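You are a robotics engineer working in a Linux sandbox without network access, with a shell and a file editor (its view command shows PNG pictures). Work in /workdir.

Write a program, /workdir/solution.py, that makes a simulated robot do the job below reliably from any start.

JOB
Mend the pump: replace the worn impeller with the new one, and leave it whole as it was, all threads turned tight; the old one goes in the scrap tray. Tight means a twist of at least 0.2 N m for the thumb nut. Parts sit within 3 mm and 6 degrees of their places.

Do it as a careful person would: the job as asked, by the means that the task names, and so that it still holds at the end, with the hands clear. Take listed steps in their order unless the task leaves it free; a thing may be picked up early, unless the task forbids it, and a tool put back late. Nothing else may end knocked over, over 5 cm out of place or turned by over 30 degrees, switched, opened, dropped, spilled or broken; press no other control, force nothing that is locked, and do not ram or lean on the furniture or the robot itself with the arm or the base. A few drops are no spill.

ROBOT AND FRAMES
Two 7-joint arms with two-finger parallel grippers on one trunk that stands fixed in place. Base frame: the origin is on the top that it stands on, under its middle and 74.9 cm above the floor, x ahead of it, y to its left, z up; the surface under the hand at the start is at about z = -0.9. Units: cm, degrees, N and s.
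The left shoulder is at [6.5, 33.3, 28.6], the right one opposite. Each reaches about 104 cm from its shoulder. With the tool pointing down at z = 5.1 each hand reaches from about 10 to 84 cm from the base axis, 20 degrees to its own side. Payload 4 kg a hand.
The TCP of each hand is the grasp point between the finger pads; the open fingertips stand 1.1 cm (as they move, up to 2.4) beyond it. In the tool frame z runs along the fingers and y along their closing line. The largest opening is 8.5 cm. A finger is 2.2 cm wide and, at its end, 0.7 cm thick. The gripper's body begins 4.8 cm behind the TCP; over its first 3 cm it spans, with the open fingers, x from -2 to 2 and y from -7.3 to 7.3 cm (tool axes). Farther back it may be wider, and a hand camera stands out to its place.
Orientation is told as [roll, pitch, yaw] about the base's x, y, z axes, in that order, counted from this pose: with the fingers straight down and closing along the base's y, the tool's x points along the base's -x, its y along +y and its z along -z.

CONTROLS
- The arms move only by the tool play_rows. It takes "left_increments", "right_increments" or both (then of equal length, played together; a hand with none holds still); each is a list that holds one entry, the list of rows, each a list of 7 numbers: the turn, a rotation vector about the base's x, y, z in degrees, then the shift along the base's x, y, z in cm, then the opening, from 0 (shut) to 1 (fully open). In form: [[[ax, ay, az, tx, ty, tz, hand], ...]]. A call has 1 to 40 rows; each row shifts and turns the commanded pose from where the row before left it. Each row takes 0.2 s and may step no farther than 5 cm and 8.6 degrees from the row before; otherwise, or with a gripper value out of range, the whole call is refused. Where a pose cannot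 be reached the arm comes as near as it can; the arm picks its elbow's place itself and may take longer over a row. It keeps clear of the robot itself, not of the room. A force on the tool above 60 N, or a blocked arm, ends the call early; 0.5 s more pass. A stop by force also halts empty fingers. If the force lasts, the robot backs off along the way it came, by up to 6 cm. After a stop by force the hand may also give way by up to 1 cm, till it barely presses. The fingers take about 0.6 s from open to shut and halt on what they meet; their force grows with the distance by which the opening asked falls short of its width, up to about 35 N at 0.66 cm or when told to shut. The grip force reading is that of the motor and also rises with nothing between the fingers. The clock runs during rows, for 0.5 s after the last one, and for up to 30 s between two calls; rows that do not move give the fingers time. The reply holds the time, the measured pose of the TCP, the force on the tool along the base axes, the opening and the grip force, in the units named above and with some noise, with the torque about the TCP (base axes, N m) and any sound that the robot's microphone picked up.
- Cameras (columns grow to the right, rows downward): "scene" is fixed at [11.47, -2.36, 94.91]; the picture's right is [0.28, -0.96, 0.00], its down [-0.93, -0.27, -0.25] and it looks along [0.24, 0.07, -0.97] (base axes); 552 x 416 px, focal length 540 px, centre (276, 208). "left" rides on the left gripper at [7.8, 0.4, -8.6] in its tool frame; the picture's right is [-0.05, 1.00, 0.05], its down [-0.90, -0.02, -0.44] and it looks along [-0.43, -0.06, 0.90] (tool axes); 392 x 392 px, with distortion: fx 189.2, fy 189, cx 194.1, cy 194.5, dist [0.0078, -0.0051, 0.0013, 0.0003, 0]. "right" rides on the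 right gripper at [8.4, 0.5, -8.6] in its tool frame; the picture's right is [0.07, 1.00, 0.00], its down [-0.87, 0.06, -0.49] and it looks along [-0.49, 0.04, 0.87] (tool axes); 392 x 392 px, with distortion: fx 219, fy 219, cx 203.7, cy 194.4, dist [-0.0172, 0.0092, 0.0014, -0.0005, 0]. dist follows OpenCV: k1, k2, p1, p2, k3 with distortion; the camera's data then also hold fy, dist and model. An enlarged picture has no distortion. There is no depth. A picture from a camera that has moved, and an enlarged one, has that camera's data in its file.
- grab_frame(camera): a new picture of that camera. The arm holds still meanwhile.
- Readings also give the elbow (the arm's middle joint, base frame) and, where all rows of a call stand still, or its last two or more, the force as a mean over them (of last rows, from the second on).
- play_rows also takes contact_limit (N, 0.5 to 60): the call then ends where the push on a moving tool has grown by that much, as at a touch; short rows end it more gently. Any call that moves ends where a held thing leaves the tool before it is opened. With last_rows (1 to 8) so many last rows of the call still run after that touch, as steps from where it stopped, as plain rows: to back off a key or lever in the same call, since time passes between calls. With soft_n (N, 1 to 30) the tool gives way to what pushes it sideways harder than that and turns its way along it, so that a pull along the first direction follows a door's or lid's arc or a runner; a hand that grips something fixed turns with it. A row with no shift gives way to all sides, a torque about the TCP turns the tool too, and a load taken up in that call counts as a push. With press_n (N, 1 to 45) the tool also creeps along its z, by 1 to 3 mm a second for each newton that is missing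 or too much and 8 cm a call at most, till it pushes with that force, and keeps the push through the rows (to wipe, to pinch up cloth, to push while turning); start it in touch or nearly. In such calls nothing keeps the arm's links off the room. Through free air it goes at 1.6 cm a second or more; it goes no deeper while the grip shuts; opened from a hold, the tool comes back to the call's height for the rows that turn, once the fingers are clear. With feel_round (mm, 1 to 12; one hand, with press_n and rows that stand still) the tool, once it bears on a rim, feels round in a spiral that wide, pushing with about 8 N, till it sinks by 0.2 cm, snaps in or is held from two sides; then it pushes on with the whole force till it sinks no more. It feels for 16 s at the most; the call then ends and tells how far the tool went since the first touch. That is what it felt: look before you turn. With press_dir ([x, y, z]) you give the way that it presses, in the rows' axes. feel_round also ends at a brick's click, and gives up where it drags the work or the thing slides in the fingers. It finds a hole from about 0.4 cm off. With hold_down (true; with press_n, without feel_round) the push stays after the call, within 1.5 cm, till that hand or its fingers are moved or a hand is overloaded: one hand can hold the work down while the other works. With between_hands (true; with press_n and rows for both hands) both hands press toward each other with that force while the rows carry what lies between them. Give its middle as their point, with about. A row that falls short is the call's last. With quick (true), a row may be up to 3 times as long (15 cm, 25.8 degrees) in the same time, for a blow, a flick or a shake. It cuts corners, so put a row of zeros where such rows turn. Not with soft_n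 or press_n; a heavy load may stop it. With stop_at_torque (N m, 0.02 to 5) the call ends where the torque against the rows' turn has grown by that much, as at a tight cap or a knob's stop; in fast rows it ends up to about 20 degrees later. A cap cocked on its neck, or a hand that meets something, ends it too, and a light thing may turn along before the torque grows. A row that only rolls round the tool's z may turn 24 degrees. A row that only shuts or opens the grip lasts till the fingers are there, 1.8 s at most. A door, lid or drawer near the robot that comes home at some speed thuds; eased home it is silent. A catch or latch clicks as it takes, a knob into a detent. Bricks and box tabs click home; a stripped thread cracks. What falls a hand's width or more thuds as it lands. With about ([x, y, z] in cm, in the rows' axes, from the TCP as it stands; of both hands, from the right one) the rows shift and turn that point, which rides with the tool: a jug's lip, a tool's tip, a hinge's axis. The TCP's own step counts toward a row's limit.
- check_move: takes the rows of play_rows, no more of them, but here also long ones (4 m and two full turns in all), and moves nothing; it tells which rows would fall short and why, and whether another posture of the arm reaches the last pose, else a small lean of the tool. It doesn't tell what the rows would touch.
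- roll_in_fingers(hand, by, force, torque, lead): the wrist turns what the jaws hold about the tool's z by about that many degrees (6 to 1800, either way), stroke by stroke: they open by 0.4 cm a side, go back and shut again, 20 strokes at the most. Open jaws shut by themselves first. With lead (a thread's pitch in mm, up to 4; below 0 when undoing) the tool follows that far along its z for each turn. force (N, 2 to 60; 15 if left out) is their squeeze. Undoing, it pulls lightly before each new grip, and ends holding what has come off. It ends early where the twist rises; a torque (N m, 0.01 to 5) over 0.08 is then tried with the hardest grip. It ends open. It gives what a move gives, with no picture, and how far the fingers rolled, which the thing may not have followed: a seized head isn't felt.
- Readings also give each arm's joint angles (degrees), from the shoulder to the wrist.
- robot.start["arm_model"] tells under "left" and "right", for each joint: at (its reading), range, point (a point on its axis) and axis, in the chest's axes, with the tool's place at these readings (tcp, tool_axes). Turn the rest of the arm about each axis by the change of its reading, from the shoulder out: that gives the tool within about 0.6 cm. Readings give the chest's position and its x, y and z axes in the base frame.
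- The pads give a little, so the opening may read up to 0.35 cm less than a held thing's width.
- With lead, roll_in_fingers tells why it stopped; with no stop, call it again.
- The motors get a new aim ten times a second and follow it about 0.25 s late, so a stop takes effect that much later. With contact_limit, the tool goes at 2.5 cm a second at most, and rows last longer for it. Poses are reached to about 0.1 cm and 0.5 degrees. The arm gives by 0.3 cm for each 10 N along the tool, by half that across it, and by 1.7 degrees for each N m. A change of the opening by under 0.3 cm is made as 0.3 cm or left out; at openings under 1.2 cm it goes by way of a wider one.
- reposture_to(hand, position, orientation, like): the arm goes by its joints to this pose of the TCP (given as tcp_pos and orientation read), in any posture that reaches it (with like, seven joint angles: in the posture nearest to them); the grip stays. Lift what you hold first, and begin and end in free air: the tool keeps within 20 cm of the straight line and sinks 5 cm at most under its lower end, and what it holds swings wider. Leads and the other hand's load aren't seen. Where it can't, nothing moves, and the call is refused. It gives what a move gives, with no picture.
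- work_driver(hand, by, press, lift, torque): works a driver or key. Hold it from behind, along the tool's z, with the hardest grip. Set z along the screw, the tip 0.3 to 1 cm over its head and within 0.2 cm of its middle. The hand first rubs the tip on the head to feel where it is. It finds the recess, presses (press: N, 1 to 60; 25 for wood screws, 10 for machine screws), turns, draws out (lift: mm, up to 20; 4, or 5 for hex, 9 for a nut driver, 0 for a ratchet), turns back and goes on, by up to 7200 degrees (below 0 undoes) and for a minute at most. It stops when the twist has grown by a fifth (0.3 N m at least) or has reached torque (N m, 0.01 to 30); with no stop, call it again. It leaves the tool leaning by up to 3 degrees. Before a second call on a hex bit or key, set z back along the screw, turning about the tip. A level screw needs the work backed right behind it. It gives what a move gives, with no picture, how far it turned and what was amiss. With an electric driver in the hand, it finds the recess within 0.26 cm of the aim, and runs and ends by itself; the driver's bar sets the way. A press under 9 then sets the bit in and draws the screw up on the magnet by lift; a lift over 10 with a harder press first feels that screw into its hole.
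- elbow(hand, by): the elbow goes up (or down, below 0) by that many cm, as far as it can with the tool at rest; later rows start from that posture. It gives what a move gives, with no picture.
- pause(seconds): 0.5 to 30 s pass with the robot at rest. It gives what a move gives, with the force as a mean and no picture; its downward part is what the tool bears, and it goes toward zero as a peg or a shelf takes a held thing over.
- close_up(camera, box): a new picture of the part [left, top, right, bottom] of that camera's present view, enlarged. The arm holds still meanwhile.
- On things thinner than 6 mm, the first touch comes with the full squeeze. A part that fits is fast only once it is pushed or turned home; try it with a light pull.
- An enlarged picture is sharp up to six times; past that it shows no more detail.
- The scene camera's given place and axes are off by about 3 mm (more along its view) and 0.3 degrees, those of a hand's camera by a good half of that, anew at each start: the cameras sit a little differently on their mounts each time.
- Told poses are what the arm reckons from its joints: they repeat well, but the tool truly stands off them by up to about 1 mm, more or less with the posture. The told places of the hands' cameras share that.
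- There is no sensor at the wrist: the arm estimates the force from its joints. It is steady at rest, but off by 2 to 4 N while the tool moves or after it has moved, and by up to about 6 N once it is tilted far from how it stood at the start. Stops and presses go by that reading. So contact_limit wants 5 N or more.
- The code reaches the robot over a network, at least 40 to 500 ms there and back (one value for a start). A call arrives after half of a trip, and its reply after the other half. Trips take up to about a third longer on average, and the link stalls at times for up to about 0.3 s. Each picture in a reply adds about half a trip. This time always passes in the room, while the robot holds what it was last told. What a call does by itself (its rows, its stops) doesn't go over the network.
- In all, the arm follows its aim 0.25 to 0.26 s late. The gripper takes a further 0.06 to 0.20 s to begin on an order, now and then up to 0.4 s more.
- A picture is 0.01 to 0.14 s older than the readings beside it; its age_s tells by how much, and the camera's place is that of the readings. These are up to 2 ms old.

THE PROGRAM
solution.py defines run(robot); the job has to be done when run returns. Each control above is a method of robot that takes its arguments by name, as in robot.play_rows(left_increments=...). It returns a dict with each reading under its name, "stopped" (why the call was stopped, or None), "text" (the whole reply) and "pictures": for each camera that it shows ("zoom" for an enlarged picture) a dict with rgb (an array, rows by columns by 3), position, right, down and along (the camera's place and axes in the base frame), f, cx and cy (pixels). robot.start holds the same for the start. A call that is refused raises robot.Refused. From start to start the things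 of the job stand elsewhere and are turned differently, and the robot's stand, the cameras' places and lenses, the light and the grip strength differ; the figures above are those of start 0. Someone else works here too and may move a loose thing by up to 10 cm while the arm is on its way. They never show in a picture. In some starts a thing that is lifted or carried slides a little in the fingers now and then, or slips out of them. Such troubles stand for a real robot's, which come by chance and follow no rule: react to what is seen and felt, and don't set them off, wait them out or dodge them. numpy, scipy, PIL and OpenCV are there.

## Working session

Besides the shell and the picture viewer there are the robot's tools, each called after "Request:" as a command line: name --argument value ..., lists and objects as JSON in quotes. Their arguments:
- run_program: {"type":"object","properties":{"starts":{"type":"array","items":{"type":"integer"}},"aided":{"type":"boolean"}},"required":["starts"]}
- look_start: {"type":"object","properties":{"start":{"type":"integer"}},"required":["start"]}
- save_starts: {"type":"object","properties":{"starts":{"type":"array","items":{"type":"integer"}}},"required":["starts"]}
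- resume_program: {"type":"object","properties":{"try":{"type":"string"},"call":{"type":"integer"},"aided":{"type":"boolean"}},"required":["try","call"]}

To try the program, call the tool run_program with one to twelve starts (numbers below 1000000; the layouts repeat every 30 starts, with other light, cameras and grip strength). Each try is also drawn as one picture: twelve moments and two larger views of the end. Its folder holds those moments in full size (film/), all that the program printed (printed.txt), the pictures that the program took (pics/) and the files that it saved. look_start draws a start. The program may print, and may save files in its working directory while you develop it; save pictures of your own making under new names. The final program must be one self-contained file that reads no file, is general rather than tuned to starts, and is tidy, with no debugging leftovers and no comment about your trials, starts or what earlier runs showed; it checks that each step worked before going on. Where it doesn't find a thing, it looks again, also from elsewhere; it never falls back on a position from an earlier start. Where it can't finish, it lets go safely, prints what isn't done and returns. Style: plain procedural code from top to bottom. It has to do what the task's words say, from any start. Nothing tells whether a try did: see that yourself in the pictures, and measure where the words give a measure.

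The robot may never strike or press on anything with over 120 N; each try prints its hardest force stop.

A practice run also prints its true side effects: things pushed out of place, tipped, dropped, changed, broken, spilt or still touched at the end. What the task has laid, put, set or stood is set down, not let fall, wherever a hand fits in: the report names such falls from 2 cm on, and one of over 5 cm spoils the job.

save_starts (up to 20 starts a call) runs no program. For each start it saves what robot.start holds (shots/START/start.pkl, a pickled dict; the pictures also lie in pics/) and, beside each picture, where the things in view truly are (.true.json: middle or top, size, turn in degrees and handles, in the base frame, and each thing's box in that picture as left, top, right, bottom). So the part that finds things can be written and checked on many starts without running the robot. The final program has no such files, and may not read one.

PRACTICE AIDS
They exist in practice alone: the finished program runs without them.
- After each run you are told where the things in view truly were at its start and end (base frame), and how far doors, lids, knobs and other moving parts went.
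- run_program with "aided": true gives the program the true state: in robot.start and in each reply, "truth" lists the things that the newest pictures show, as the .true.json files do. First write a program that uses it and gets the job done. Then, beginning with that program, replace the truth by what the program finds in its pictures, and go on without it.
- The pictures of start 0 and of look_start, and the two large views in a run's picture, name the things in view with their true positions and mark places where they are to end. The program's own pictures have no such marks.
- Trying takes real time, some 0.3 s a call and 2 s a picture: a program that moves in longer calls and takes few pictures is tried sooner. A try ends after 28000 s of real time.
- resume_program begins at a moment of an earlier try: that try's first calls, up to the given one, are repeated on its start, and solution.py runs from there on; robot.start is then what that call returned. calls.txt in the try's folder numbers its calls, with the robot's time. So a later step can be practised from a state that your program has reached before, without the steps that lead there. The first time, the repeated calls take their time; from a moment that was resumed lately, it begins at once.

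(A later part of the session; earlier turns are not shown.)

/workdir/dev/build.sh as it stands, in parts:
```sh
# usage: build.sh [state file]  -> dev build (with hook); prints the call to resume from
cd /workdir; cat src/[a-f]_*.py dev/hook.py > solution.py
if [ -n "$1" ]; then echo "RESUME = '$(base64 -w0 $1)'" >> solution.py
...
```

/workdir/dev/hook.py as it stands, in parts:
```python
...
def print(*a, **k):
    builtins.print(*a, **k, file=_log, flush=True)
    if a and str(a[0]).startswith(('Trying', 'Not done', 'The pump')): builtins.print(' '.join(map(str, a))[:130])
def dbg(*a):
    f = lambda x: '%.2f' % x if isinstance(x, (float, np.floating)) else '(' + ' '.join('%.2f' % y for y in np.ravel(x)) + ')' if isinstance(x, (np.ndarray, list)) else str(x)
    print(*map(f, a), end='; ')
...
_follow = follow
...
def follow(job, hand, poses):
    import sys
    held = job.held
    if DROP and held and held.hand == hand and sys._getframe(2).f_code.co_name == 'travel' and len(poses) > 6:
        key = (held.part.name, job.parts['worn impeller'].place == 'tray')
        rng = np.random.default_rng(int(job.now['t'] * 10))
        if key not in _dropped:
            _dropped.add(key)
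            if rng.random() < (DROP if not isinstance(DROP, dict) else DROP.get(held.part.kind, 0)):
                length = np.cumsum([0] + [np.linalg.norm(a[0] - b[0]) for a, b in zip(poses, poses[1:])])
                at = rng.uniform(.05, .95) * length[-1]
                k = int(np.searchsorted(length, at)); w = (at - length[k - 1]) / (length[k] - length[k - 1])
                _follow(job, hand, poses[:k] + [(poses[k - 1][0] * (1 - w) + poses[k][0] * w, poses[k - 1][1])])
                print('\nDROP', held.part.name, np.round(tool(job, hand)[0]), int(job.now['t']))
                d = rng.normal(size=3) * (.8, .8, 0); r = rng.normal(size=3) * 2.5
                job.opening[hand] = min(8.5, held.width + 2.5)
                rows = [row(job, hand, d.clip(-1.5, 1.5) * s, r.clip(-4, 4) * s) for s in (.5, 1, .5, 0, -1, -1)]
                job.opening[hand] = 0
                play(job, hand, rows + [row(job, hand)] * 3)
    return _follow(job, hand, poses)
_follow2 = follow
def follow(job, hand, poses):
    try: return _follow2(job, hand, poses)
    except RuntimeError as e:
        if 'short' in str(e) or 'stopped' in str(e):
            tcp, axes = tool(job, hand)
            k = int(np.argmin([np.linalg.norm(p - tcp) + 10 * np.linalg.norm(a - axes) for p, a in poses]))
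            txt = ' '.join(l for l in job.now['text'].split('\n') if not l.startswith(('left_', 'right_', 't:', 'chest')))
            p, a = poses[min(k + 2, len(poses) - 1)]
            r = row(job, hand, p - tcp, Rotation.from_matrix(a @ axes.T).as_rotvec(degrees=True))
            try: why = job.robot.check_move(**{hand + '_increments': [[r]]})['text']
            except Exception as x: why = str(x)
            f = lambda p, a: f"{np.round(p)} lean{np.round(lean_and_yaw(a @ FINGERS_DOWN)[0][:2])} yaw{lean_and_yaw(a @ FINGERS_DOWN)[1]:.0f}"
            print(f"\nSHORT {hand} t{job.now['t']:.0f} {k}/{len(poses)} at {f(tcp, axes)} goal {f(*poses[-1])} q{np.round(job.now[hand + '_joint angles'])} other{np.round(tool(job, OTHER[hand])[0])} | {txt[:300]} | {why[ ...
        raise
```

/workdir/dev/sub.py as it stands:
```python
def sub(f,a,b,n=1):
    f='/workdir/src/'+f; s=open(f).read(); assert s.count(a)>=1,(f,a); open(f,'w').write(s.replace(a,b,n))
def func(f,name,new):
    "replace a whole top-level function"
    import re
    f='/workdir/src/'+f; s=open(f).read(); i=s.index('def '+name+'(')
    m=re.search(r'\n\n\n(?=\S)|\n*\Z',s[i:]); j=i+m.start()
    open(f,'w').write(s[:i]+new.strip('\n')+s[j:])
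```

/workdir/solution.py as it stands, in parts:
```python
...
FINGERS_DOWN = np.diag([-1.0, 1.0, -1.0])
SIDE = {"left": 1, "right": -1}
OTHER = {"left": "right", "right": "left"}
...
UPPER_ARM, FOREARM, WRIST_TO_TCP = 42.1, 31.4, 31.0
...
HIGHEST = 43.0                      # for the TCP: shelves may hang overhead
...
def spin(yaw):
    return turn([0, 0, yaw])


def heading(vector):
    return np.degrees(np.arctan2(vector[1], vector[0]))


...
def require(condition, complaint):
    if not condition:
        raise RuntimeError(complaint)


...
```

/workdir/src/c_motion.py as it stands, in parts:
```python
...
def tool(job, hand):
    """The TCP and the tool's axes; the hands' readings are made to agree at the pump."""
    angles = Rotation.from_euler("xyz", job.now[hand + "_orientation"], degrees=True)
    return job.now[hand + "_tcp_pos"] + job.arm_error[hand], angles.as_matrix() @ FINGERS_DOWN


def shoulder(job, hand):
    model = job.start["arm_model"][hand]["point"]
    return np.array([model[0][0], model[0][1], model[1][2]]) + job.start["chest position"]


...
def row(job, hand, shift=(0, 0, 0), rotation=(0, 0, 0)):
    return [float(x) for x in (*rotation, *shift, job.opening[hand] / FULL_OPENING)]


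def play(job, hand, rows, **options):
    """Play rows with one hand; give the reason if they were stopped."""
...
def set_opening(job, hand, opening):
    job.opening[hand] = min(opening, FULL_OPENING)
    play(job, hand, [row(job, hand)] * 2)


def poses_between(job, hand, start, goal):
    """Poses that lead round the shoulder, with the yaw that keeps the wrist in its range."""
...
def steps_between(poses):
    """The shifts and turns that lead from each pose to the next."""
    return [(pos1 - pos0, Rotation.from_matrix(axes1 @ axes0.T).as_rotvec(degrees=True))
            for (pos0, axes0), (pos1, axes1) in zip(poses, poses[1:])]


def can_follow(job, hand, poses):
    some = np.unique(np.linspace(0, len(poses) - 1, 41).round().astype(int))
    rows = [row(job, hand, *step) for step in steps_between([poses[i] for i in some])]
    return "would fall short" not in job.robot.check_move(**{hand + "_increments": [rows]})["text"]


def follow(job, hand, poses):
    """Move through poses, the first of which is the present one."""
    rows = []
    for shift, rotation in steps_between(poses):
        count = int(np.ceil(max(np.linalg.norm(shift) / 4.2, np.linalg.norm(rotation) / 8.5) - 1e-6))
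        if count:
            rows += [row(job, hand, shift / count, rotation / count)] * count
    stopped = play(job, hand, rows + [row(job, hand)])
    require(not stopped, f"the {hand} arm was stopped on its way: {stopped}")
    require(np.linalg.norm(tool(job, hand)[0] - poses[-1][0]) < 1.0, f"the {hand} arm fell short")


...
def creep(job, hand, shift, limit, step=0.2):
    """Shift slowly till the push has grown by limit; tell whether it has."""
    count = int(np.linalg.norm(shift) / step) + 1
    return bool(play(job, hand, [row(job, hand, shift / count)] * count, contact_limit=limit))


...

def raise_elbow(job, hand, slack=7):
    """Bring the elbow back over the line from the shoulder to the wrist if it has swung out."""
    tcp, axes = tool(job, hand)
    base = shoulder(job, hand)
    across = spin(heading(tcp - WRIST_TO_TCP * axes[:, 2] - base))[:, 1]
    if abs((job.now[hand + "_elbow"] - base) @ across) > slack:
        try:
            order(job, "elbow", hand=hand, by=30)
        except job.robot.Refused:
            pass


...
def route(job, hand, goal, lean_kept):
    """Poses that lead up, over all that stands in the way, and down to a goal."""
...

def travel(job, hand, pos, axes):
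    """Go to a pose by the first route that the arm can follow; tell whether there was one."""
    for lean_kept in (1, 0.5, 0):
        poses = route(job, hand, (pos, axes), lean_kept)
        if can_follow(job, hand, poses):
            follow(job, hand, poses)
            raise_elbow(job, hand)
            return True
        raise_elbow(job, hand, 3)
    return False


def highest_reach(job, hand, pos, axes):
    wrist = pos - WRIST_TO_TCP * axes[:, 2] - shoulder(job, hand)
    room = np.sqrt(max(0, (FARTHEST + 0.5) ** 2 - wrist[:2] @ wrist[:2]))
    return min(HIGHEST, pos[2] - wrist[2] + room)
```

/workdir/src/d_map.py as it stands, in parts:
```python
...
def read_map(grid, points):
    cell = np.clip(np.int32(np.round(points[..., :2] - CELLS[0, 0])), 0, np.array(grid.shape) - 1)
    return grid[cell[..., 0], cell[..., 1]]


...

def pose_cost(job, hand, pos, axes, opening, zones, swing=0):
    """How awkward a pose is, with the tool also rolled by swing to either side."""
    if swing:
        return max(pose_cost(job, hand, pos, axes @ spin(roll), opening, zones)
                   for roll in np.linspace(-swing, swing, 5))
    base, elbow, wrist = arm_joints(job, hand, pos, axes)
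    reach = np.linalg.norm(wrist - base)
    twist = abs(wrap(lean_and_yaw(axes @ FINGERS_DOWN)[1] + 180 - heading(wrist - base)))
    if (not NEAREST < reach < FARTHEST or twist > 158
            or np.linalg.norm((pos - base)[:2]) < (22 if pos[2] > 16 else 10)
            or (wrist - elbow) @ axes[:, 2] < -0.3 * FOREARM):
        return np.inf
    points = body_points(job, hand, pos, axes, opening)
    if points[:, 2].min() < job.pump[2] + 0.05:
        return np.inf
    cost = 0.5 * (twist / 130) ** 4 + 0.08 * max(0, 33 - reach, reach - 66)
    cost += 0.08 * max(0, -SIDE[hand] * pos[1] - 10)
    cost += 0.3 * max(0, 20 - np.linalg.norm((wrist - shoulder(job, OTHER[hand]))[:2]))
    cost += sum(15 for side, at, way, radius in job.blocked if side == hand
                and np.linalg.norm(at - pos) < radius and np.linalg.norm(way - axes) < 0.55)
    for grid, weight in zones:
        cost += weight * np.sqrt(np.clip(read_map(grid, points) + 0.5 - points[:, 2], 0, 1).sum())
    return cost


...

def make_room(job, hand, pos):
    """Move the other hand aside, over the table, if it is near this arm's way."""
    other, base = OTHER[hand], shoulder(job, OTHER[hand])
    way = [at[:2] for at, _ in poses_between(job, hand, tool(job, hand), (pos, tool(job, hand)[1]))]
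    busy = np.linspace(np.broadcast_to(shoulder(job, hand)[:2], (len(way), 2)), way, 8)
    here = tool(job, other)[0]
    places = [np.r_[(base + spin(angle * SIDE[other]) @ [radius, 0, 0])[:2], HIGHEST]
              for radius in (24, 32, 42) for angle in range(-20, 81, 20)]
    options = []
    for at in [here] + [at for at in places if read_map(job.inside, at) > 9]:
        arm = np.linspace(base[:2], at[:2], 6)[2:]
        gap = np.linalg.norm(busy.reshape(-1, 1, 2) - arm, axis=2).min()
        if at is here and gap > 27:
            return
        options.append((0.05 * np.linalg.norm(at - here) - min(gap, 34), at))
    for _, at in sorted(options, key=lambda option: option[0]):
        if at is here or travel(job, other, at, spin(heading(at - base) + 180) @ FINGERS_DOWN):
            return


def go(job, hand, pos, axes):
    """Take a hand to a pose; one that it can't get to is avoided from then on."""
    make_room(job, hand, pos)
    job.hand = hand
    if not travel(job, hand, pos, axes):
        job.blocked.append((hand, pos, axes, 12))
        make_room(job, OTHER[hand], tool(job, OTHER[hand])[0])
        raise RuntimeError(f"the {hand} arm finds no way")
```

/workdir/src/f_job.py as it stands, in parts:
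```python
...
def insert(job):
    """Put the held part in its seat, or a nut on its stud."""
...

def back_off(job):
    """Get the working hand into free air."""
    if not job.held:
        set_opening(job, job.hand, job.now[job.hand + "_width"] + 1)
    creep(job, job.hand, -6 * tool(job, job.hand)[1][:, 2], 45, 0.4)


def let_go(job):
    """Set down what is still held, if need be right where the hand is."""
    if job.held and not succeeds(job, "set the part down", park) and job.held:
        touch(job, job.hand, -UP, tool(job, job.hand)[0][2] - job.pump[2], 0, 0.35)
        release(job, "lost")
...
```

```bash
cd /workdir; cp -r src old/src_032; grep -n "" runs/032_start147/log.txt | sed -n '/cap > /,/new impeller/p' | cut -c1-900 | head -40; echo; grep -A3 "^cover > pump" runs/032_start127/log.txt | cut -c1-700; echo; grep -oh "tray ([^;]*" runs/032_*/log.txt
```

```text
10:cap > table left (6.82) 0.00 t 619; look pump (0.01 -0.03) 0.99; learn (-0.04 -0.00 0.00) 1.00 0.94; Trying to take off the cap: the cap doesn't come off.
11:
12:cap > table left (9.62) 52.00 t 645; look pump (-0.04 0.01) 1.01; learn (-0.05 0.00 0.00) 1.00 1.09; hold (0.00 0.02 -0.00) 0.86 | (-0.01 0.02 0.08) 1.53 1.05 SLID; rests -0.09; look table (-0.01 0.02) 1.31; 
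13:worn impeller > table left (6.86 7.77) 0.00 t 680; look pump (-0.03 0.02) 0.78; learn (0.12 0.03 -0.02) 0.99 0.58; hold (0.05 0.04 0.00) 0.78 | (0.08 0.04 -0.16) 2.24 0.90 SLID; rests 0.17; look table (0.01 0.03) 0.97; 
14:worn impeller > tray right (5.31 1.38) 0.00 t 727; 
15:SHORT left t733 13/21 at [33 33 33.] lean[ 2 -1.] yaw-167 goal [29 41 43.] lean[0 0.] yaw-160 q[ -91   20 -114  107 -160  -81  140.] other[ 29 -25  43.] | left joints allow a turn about the tool's z of: [90.0, -340.0] the left upper arm leant on something, up to 53 N hardest press of base, trunk or arm so far: 51 N stops so far: 2 stopped in row 15 (left hand): the arm was blocked (upper arm on something outside); the commanded pose is now the measure | every row is in reach
16:Trying to take off the worn impeller: the left arm was stopped on its way: stopped in row 15 (left hand): the arm was blocked (upper arm on something outside); the commanded pose is now the measured one.
17:
18:worn impeller > tray right (5.30 1.38) 0.00 t 738; 
19:SHORT left t741 1/11 at [32 33 40.] lean[ 3 -1.] yaw-167 goal [29 41 43.] lean[0 0.] yaw-160 q[ -93   20 -120   96 -160  -94  140.] other[ 28 -25  43.] | left joints allow a turn about the tool's z of: [80.0, -340.0] the left upper arm leant on something, up to 52 N hardest press of base, trunk or arm so far: 51 N stops so far: 3 stopped in row 2 (left hand): the arm was blocked (upper arm on something outside); the commanded pose is now the measured | every row is in reach
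20:Trying to take off the worn impeller: the left arm was stopped on its way: stopped in row 2 (left hand): the arm was blocked (upper arm on something outside); the commanded pose is now the measured one.
21:
22:worn impeller > tray right (5.30 1.38) 0.00 t 746; 
23:SHORT left t749 4/10 at [31 35 45.] lean[ 3 -1.] yaw-166 goal [29 41 43.] lean[0 0.] yaw-160 q[ -98   18 -122   87 -162 -103  144.] other[ 28 -25  43.] | left joints allow a turn about the tool's z of: [60.0, -340.0] the left upper arm leant on something, up to 24 N hardest press of base, trunk or arm so far: 51 N stops so far: 4 stopped in row 2 (left hand): the arm was blocked (upper arm on something outside); the commanded pose is now the measured | every row is in reach
24:Trying to take off the worn impeller: the left arm was stopped on its way: stopped in row 2 (left hand): the arm was blocked (upper arm on something outside); the commanded pose is now the measured one.
25:
26:worn impeller > tray right (5.30 1.38) 0.00 t 754; 
27:SHORT left t758 5/11 at [30 37 47.] lean[ 2 -0.] yaw-163 goal [29 41 43.] lean[0 0.] yaw-160 q[-104   18 -123   82 -162 -108  148.] other[ 28 -25  43.] | left joints allow a turn about the tool's z of: [50.0, -340.0] the left upper arm leant on something, up to 20 N hardest press of base, trunk or arm so far: 51 N stops so far: 5 stopped in row 4 (left hand): the arm was blocked (upper arm on something outside); the commanded pose is now the measured | every row is in reach
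28:Trying to take off the worn impeller: the left arm was stopped on its way: stopped in row 4 (left hand): the arm was blocked (upper arm on something outside); the commanded pose is now the measured one.
29:
30:worn impeller > tray right (5.30 1.38) 0.00 t 763; 
31:SHORT left t766 6/11 at [29 39 46.] lean[3 1.] yaw-161 goal [29 41 43.] lean[0 0.] yaw-160 q[-106   20 -124   85 -160 -107  147.] other[ 28 -25  43.] | left joints allow a turn about the tool's z of: [50.0, -350.0] the left upper arm leant on something, up to 59 N hardest press of base, trunk or arm so far: 58 N stops so far: 6 stopped in row 5 (left hand): the arm was blocked (upper arm on something outside); the commanded pose is now the measured | every row is in reach
32:Trying to take off the worn impeller: the left arm was stopped on its way: stopped in row 5 (left hand): the arm was blocked (upper arm on something outside); the commanded pose is now the measured one.
33:
34:worn impeller > tray right (5.30 1.38) 0.00 t 771; look table (-0.01 -0.05) 0.91; learn (0.07 0.02 -0.00) 1.00 0.86; tray (96.00 -4.50) (96.05 -4.43) (7.20 6.34); hold (0.01 0.02 -0.00) 0.84 | (-0.02 0.00 -0.04) 2.32 0.92 SLID; rests 0.07; look lost (-0.07 0.39) 0.96; tray (96.05 -4.43) (96.30 -4.40) (7.20 6.34); 
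35:new impeller > pump right (5.34 0.57) 0.00 t 807; look table (-0.02 0.13) 0.94; learn (0.04 0.05 -0.01) 0.99 0.93; hold (0.03 0.01 -0.00) 0.86 | (0.04 0.01 -0.07) 1.40 0.90 ; enter 2.53 of 3.36; seated 0.06  32.50; top 0.01; look pump (0.06 -0.00) 0.77; 
36:cap > pump left (5.79 0.87) 0.00 t 853; look table (0.09 -0.01) 1.27; learn (0.02 -0.01 -0.01) 0.99 0.95; hold (-0.02 -0.00 -0.00) 0.97 | (0.02 0.00 -0.05) 0.36 1.01 ; enter 0.21 of 0.91; seated 0.07 snap 34.00; top 0.01; look pump (-0.00 -0.01) 0.98; 
37:ring > pump left (5.01 0.01) 0.00 t 909; look table (-0.00 -0.03) 1.26; learn (0.02 0.00 -0.01) 0.99 1.11; hold (-0.00 -0.02 0.00) 0.47 | (-0.00 -0.01 -0.27) 0.20 0.99 SLID; enter 0.12 of 0.69; seated 0.12  2.50; top -0.05; look pump (-0.07 -0.01) 1.14; 
38:cover > pump left (5.05 0.05) 0.00 t 959; look table (0.01 -0.00) 1.05; learn (0.09 -0.00 -0.04) 0.99 0.86; hold (0.01 -0.00 -0.00) 0.71 | (0.03 0.01 -0.06) 0.34 0.74 ; enter 0.17 of 1.65; seated 0.17  1.80; top -0.00; look pump (-0.09 -0.02) 0.83; 
39:second nut > pump left (5.04 0.12) 0.00 t 1005; look table (-0.03 -0.02) 1.03; learn (0.04 -0.02 -0.01) 0.99 1.03; hold (-0.02 0.00 0.00) 0.99 | (-0.07 0.01 0.05) 0.52 1.01 ; enter 0.71 of 1.12; seated 0.71  2.00; look pump (0.01 0.01) 1.05; .!tighten None 96.00; .....!tighten None 96.00; .............!tighten None 96.00; ..!tighten the twist at 1.00; tighten the twist at 1.00; top -0.04; look pump (-0.03 -0.02) 0.94; 
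40:first nut > pump left (5.04 0.39) 0.00 t 1319; look table (-0.03 0.02) 1.02; learn (-0.09 -0.00 -0.00) 0.99 1.05; hold (-0.01 0.02 -0.00) 0.94 | (0.03 0.03 -0.06) 0.37 0.95 ; enter 1.12 of 1.12; feel 0.64; seated 0.64  1.30; look pump (-0.01 0.01) 0.95; !tighten None 96.00; !tighten None 96.00; !tighten None 96.00; !tighten None 96.00; !tighten None 96.00; !tighten None 96.00; !tighten None 96.00; !tighten None 96.00; !tighten None 96.00; !tighten None 96.00; !tighten None 96.00; !tighten None 96.00; !tighten None 96.00; !tighten the twist at 36.00; tighten the twist at 1.00; top -0.03; look pump (0.00 0.01) 0.91; The pump is mended.

cover > pump right (5.08 0.08) 0.00 t 641; look table (0.01 0.02) 1.18; learn (0.05 0.02 -0.04) 0.99 0.94; hold (0.19 0.07 -0.00) 0.22 | (-1.08 0.22 0.86) 10.52 1.15 SLID; enter 2.75 of 1.71; feel 1.18; seated 1.18  -0.80; Trying to fit the cover: the cover doesn't go in.
hold (-0.13 -0.02 0.00) 0.37 | (-0.99 0.00 -0.32) 10.25 1.15 SLID; rests 1.12; top 0.93; look table (-0.03 -0.05) 1.16; 
cover > pump right (5.07 0.07) 0.00 t 715; look table (-0.02 0.00) 1.16; learn (0.07 -0.02 -0.02) 0.99 0.96; hold (0.00 -0.01 -0.00) 0.89 | (0.01 -0.02 -0.04) 0.17 0.91 ; enter 0.06 of 1.71; seated 0.06  -0.10; top -0.01; look pump (0.02 -0.01) 0.94; 
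second nut > pump right (5.04 0.24) 0.00 t 750; look table (0.01 -0.02) 1.09; learn (0.06 -0.01 -0.00) 1.00 1.08; hold (0.01 0.01 0.00) 1.02 | (-0.07 -0.00 0.08) 0.74 1.05 ; enter 0.55 of 1.16; seated 0.55  -0.50; look pump (-0.07 0.03) 1.00; .....................!tighten the twist at 8.00; tighten the twist at 10.00; top -0.01; look pump (-0.04 0.02) 0.85; 
first nut > pump right (5.07 0.12) 0.00 t 991; look table (0.01 0.03) 1.12; learn (0.08 0.01 -0.00) 0.99 1.09; hold (-0.04 0.01 0.00) 1.04 | (-0.08 0.00 0.04) 0.40 1.05 ; enter 0.58 of 1.16; seated 0.58  -0.40; look pump (0.01 0.04) 1.09; .....................!tighten the twist at 8.00; tighten the twist at 1.00; top -0.03; look pump (0.01 0.02) 0.89; look tray (0.00 -0.04) 1.06; The pump is mended.

tray (22.00 -18.50) (22.00 -18.00) (5.15 6.56)
tray (22.00 -18.00) (22.00 -18.00) (5.15 6.56)
tray (0.06 0.03) 0.83
tray (33.63 -12.17) (34.00 -12.00) (7.20 5.20)
tray (34.00 -12.00) (33.83 -12.13) (5.50 7.16)
tray (-0.02 0.04) 0.88
tray (73.00 12.50) (71.50 12.00) (5.20 5.70)
tray (71.50 12.00) (71.50 13.00) (4.60 5.70)
tray (-0.03 0.01) 1.04
tray (20.00 2.00) (20.14 1.98) (6.50 5.90)
tray (20.14 1.98) (20.05 1.94) (6.45 5.90)
tray (0.03 -0.02) 1.04
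tray (11.25 -7.75) (12.25 -8.25) (5.86 4.80)
tray (12.25 -8.25) (12.00 -8.50) (6.21 4.80)
tray (-0.07 -0.03) 1.00
tray (35.95 -13.85) (36.15 -13.95) (6.37 5.89)
tray (36.15 -13.95) (36.24 -13.94) (6.26 6.02)
tray (0.00 -0.04) 1.06
tray (34.50 -19.00) (35.50 -19.50) (6.70 4.70)
tray (35.50 -19.50) (35.50 -19.50) (6.70 4.70)
tray (0.05 -0.04) 0.96
tray (33.40 -5.20) (34.00 -5.50) (6.21 4.80)
tray (34.00 -5.50) (33.90 -5.70) (6.68 4.60)
tray (-0.04 -0.03) 0.96
tray (22.00 -22.00) (23.00 -22.00) (7.20 5.20)
tray (23.00 -22.00) (23.00 -22.00) (7.20 5.20)
tray (-0.04 0.04) 0.90
tray (96.00 -4.50) (96.05 -4.43) (7.20 6.34)
tray (96.05 -4.43) (96.30 -4.40) (7.20 6.34)
tray (16.50 7.00) (16.50 7.00) (5.50 6.92)
tray (16.50 7.00) (16.75 6.75) (5.50 6.56)
tray (-0.03 -0.01) 0.98
tray (27.69 -21.54) (28.50 -21.50) (6.68 5.34)
tray (28.50 -21.50) (28.50 -21.50) (6.52 4.94)
tray (0.00 0.04) 0.96
```

View /workdir/runs/032_start147/film.png

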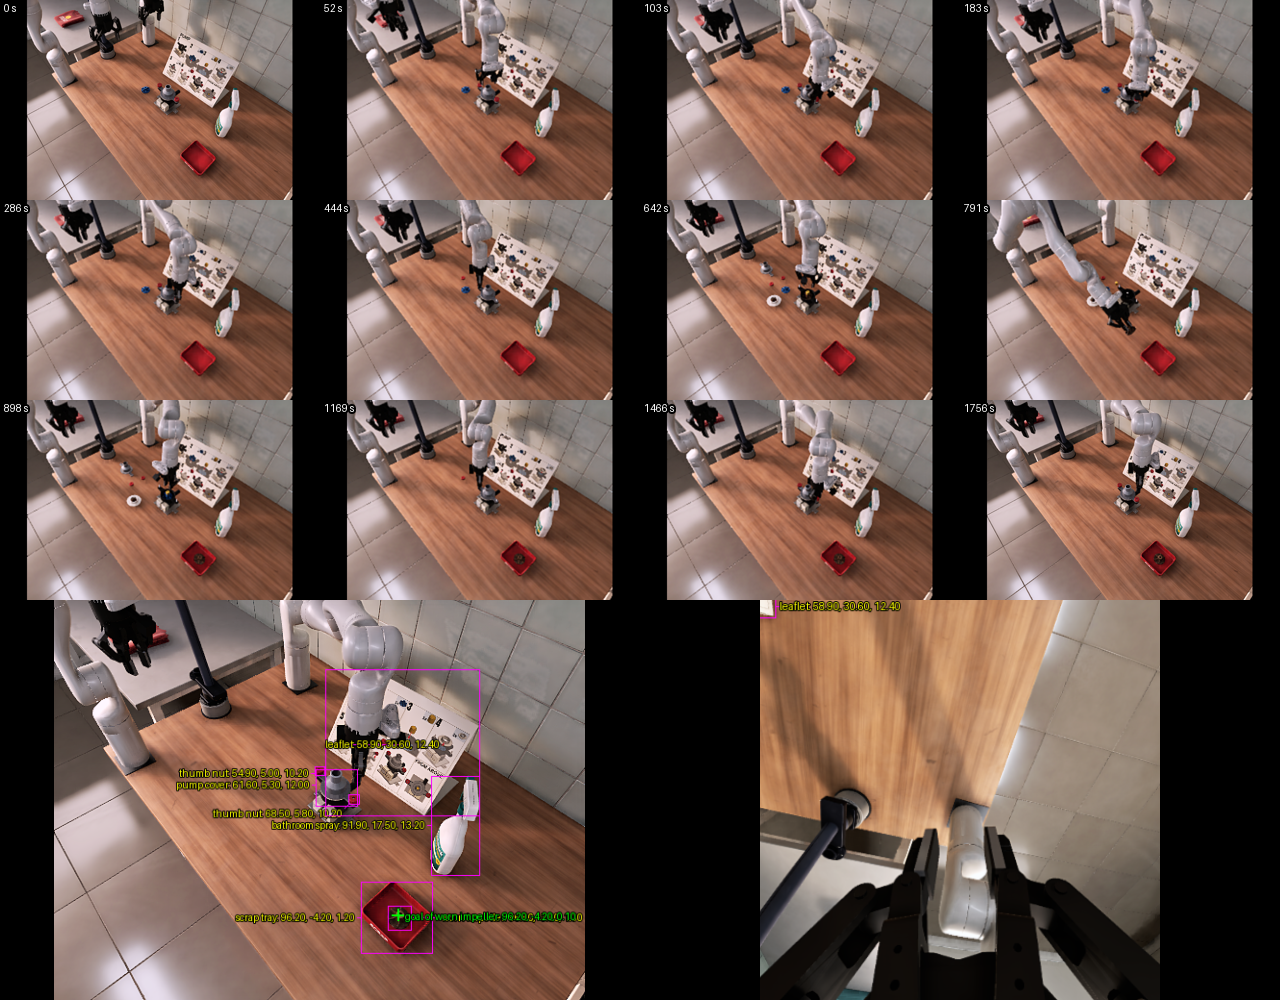

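```bash
cd /workdir && for d in runs/032_*; do echo -n "$(grep -c elbow $d/calls.txt) "; done; echo; python3 - <<'E'
import sys; sys.path.insert(0,'dev')
from sub import sub, func
func('c_motion.py','follow','''
def follow(job, hand, poses, goal=None):
    """Move through poses, the first of which is the present one; a blocked goal is avoided."""
    rows = []
    for shift, rotation in steps_between(poses):
        count = int(np.ceil(max(np.linalg.norm(shift) / 4.2, np.linalg.norm(rotation) / 8.5) - 1e-6))
        if count:
            rows += [row(job, hand, shift / count, rotation / count)] * count
    stopped = play(job, hand, rows + [row(job, hand)])
    if stopped and goal:
        job.blocked.append((hand, *goal, 12))
    require(not stopped, f"the {hand} arm was stopped on its way: {stopped}")
    require(np.linalg.norm(tool(job, hand)[0] - poses[-1][0]) < 1.0, f"the {hand} arm fell short")
''')
func('c_motion.py','travel','''
def travel(job, hand, pos, axes):
    """Go to a pose, leg by leg with the elbow kept up; tell whether the arm found a route."""
    for lean_kept in (1, 0.5, 0):
        poses = route(job, hand, (pos, axes), lean_kept)
        if can_follow(job, hand, poses):
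            ends = np.linspace(0, len(poses) - 1, len(poses) // 12 + 2).astype(int)
            for first, last in zip(ends, ends[1:]):
                follow(job, hand, poses[first:last + 1], (pos, axes))
                raise_elbow(job, hand, 4)
            return True
        raise_elbow(job, hand, 2)
    job.blocked.append((hand, pos, axes, 12))
    return False
''')
sub('c_motion.py','def raise_elbow(job, hand, slack=7):','def raise_elbow(job, hand, slack):')
sub('d_map.py','''    cost += sum(15 for side, at, way, radius in job.blocked if side == hand
                and np.linalg.norm(at - pos) < radius and np.linalg.norm(way - axes) < 0.55)
''','''    cost += blocked_cost(job, hand, pos, axes)
''')
sub('d_map.py','def pose_cost(','''def blocked_cost(job, hand, pos, axes):
    """The cost of a pose that is like some to which the hand couldn't get."""
    return sum(15 for side, at, way, radius in job.blocked if side == hand
               and np.linalg.norm(at - pos) < radius and np.linalg.norm(way - axes) < 0.55)


def pose_cost(''')
func('d_map.py','make_room','''
def make_room(job, hand, pos):
    """Move the other hand aside if it is near this arm's way; walls may line the table."""
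    other, base = OTHER[hand], shoulder(job, OTHER[hand])
    start, here = tool(job, hand), tool(job, other)[0]
    way = [at[:2] for at, _ in poses_between(job, hand, start, (pos, start[1]))]
    busy = np.linspace(np.broadcast_to(shoulder(job, hand)[:2], (len(way), 2)), way, 8)
    places = [np.r_[(base + spin(angle * SIDE[other]) @ [radius, 0, 0])[:2], HIGHEST]
              for radius in (24, 32, 42) for angle in range(-20, 81, 10)]
    options = []
    for at in [here] + [at for at in places if read_map(job.inside, at) > 9]:
        arm = np.linspace(base[:2], at[:2], 6)[2:]
        gap = np.linalg.norm(busy.reshape(-1, 1, 2) - arm, axis=2).min()
        if at is here and gap > 27:
            return
        axes = spin(heading(at - base) + 180) @ FINGERS_DOWN
        cost = 0.05 * np.linalg.norm(at - here) + 0.4 * max(0, 16 - read_map(job.inside, at))
        cost += blocked_cost(job, other, at, axes) - min(gap, 28 + (gap - 28) / 3, 31)
        options.append((cost, at, axes))
    for _, at, axes in sorted(options, key=lambda option: option[0]):
        if at is here or travel(job, other, at, axes):
            return
''')
func('d_map.py','go','''
def go(job, hand, pos, axes):
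    """Take a hand to a pose, with the other hand out of its way."""
    make_room(job, hand, pos)
    job.hand = hand
    if not travel(job, hand, pos, axes):
        make_room(job, OTHER[hand], tool(job, OTHER[hand])[0])
        raise RuntimeError(f"the {hand} arm finds no way")
''')
func('f_job.py','back_off','''
def back_off(job):
    """Get the working hand and both elbows into free air."""
    if not job.held:
        set_opening(job, job.hand, job.now[job.hand + "_width"] + 1)
    tcp, axes = tool(job, job.hand)
    if tcp[2] < HIGHEST - 6:
        creep(job, job.hand, -6 * axes[:, 2], 45, 0.4)
    for hand in SIDE:
        raise_elbow(job, hand, 2)
''')
s=open('dev/hook.py').read()
s=s.replace('def follow(job, hand, poses):','def follow(job, hand, poses, goal=None):').replace('return _follow(job, hand, poses)','return _follow(job, hand, poses, goal)').replace('return _follow2(job, hand, poses)','return _follow2(job, hand, poses, goal)')
s=s.replace("if key not in _dropped:\n","if key not in _dropped and (poses[-1][0] is goal[0] or rng.random() < .4):\n")
s+='''
_raise = raise_elbow
def raise_elbow(job, hand, slack):
    tcp, axes = tool(job, hand); base = shoulder(job, hand)
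    across = spin(heading(tcp - WRIST_TO_TCP * axes[:, 2] - base))[:, 1]
    a = (job.now[hand + "_elbow"] - base) @ across
    _raise(job, hand, slack)
    b = (job.now[hand + "_elbow"] - base) @ across
    if abs(a) > 9 or abs(b) > max(slack, 5): dbg(f"ELB {hand[0]} {a * SIDE[hand]:.0f}>{b * SIDE[hand]:.0f}")
_order = order
def order(job, control, **k):
    r = _order(job, control, **k)
    for l in r['text'].split('\\n'):
        if 'leant' in l: print('\\nTrying LEANT', int(r['t']), l[:70], np.round(r[job.hand + '_tcp_pos'])); builtins.print('LEANT', int(r['t']), l[:70])
    return r
'''
open('dev/hook.py','w').write(s)
E
sh dev/build.sh; echo "DROP = 0.5" >> solution.py; cat dev/scan.py dev/tail.py
```

```text
17 34 20 12 15 14 13 15 25 27 20 22 
import re,sys,glob,numpy as np
S={}
for f in sorted(glob.glob(f'/workdir/runs/{sys.argv[1]}_*/log.txt')):
    k=f.split('start')[1].split('/')[0]; out=[]
    for line in open(f):
        name=line.split(' > ')[0][:13]+'>'+line.split(' > ')[-1][:2]
        for item in line.split('; '):
            n=[float(x) for x in re.findall(r'-?\d+\.\d+',item)]
            w=re.findall(r'[a-z]+',item); w=w[0] if w else ''
            if w=='hold':
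                S.setdefault('hold',[]).append(max(n[3],n[8]))
                if (max(map(abs,n[4:7]))>.22 or n[7]>3) and 'SLID' in item or max(n[3],n[8])<.55: out.append(name+' '+item)
            if w=='learn':
                n=n[-5:]; S.setdefault('learn',[]).append(n[4])
                if n[4]<.5 or abs(n[0])>.25: out.append(name+' '+item[item.index('learn'):])
            if w=='look':
                S.setdefault('look',[]).append(n[2])
                if n[2]<.6 or np.hypot(*n[:2])>.3: out.append(name+' '+item)
            if w in('top','rests') and (abs(n[-1])>(.1 if w=='top' else .25)): out.append(name+' '+item[-10:])
            if w=='feel': out.append(name+' '+item)
    print(k,' || '.join(out)[:600])
print({k:np.round(np.percentile(v,[0,5,50]),2).tolist() for k,v in S.items()})
import sys,re
run=sys.argv[1]
for k in sys.argv[3:]:
    s=open(f'/workdir/runs/{run}_start{k}/log.txt').read()
    i=[m.start() for m in re.finditer('DROP',s)] or [0]
    s=s[i[-1]:]
    s=re.sub(r'\ntile \d+ \([^)]*\) \S+ (0|0\.[0-4]\d); ','',s)
    s=re.sub(r'Trying to [^:]*: ','!! ',s); s=re.sub(r'\n+','\n',s); s=re.sub(r'(\d\.\d)\d(?=[ )])',r'\1',s)
    print('==',k,s[:int(sys.argv[2])])
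```

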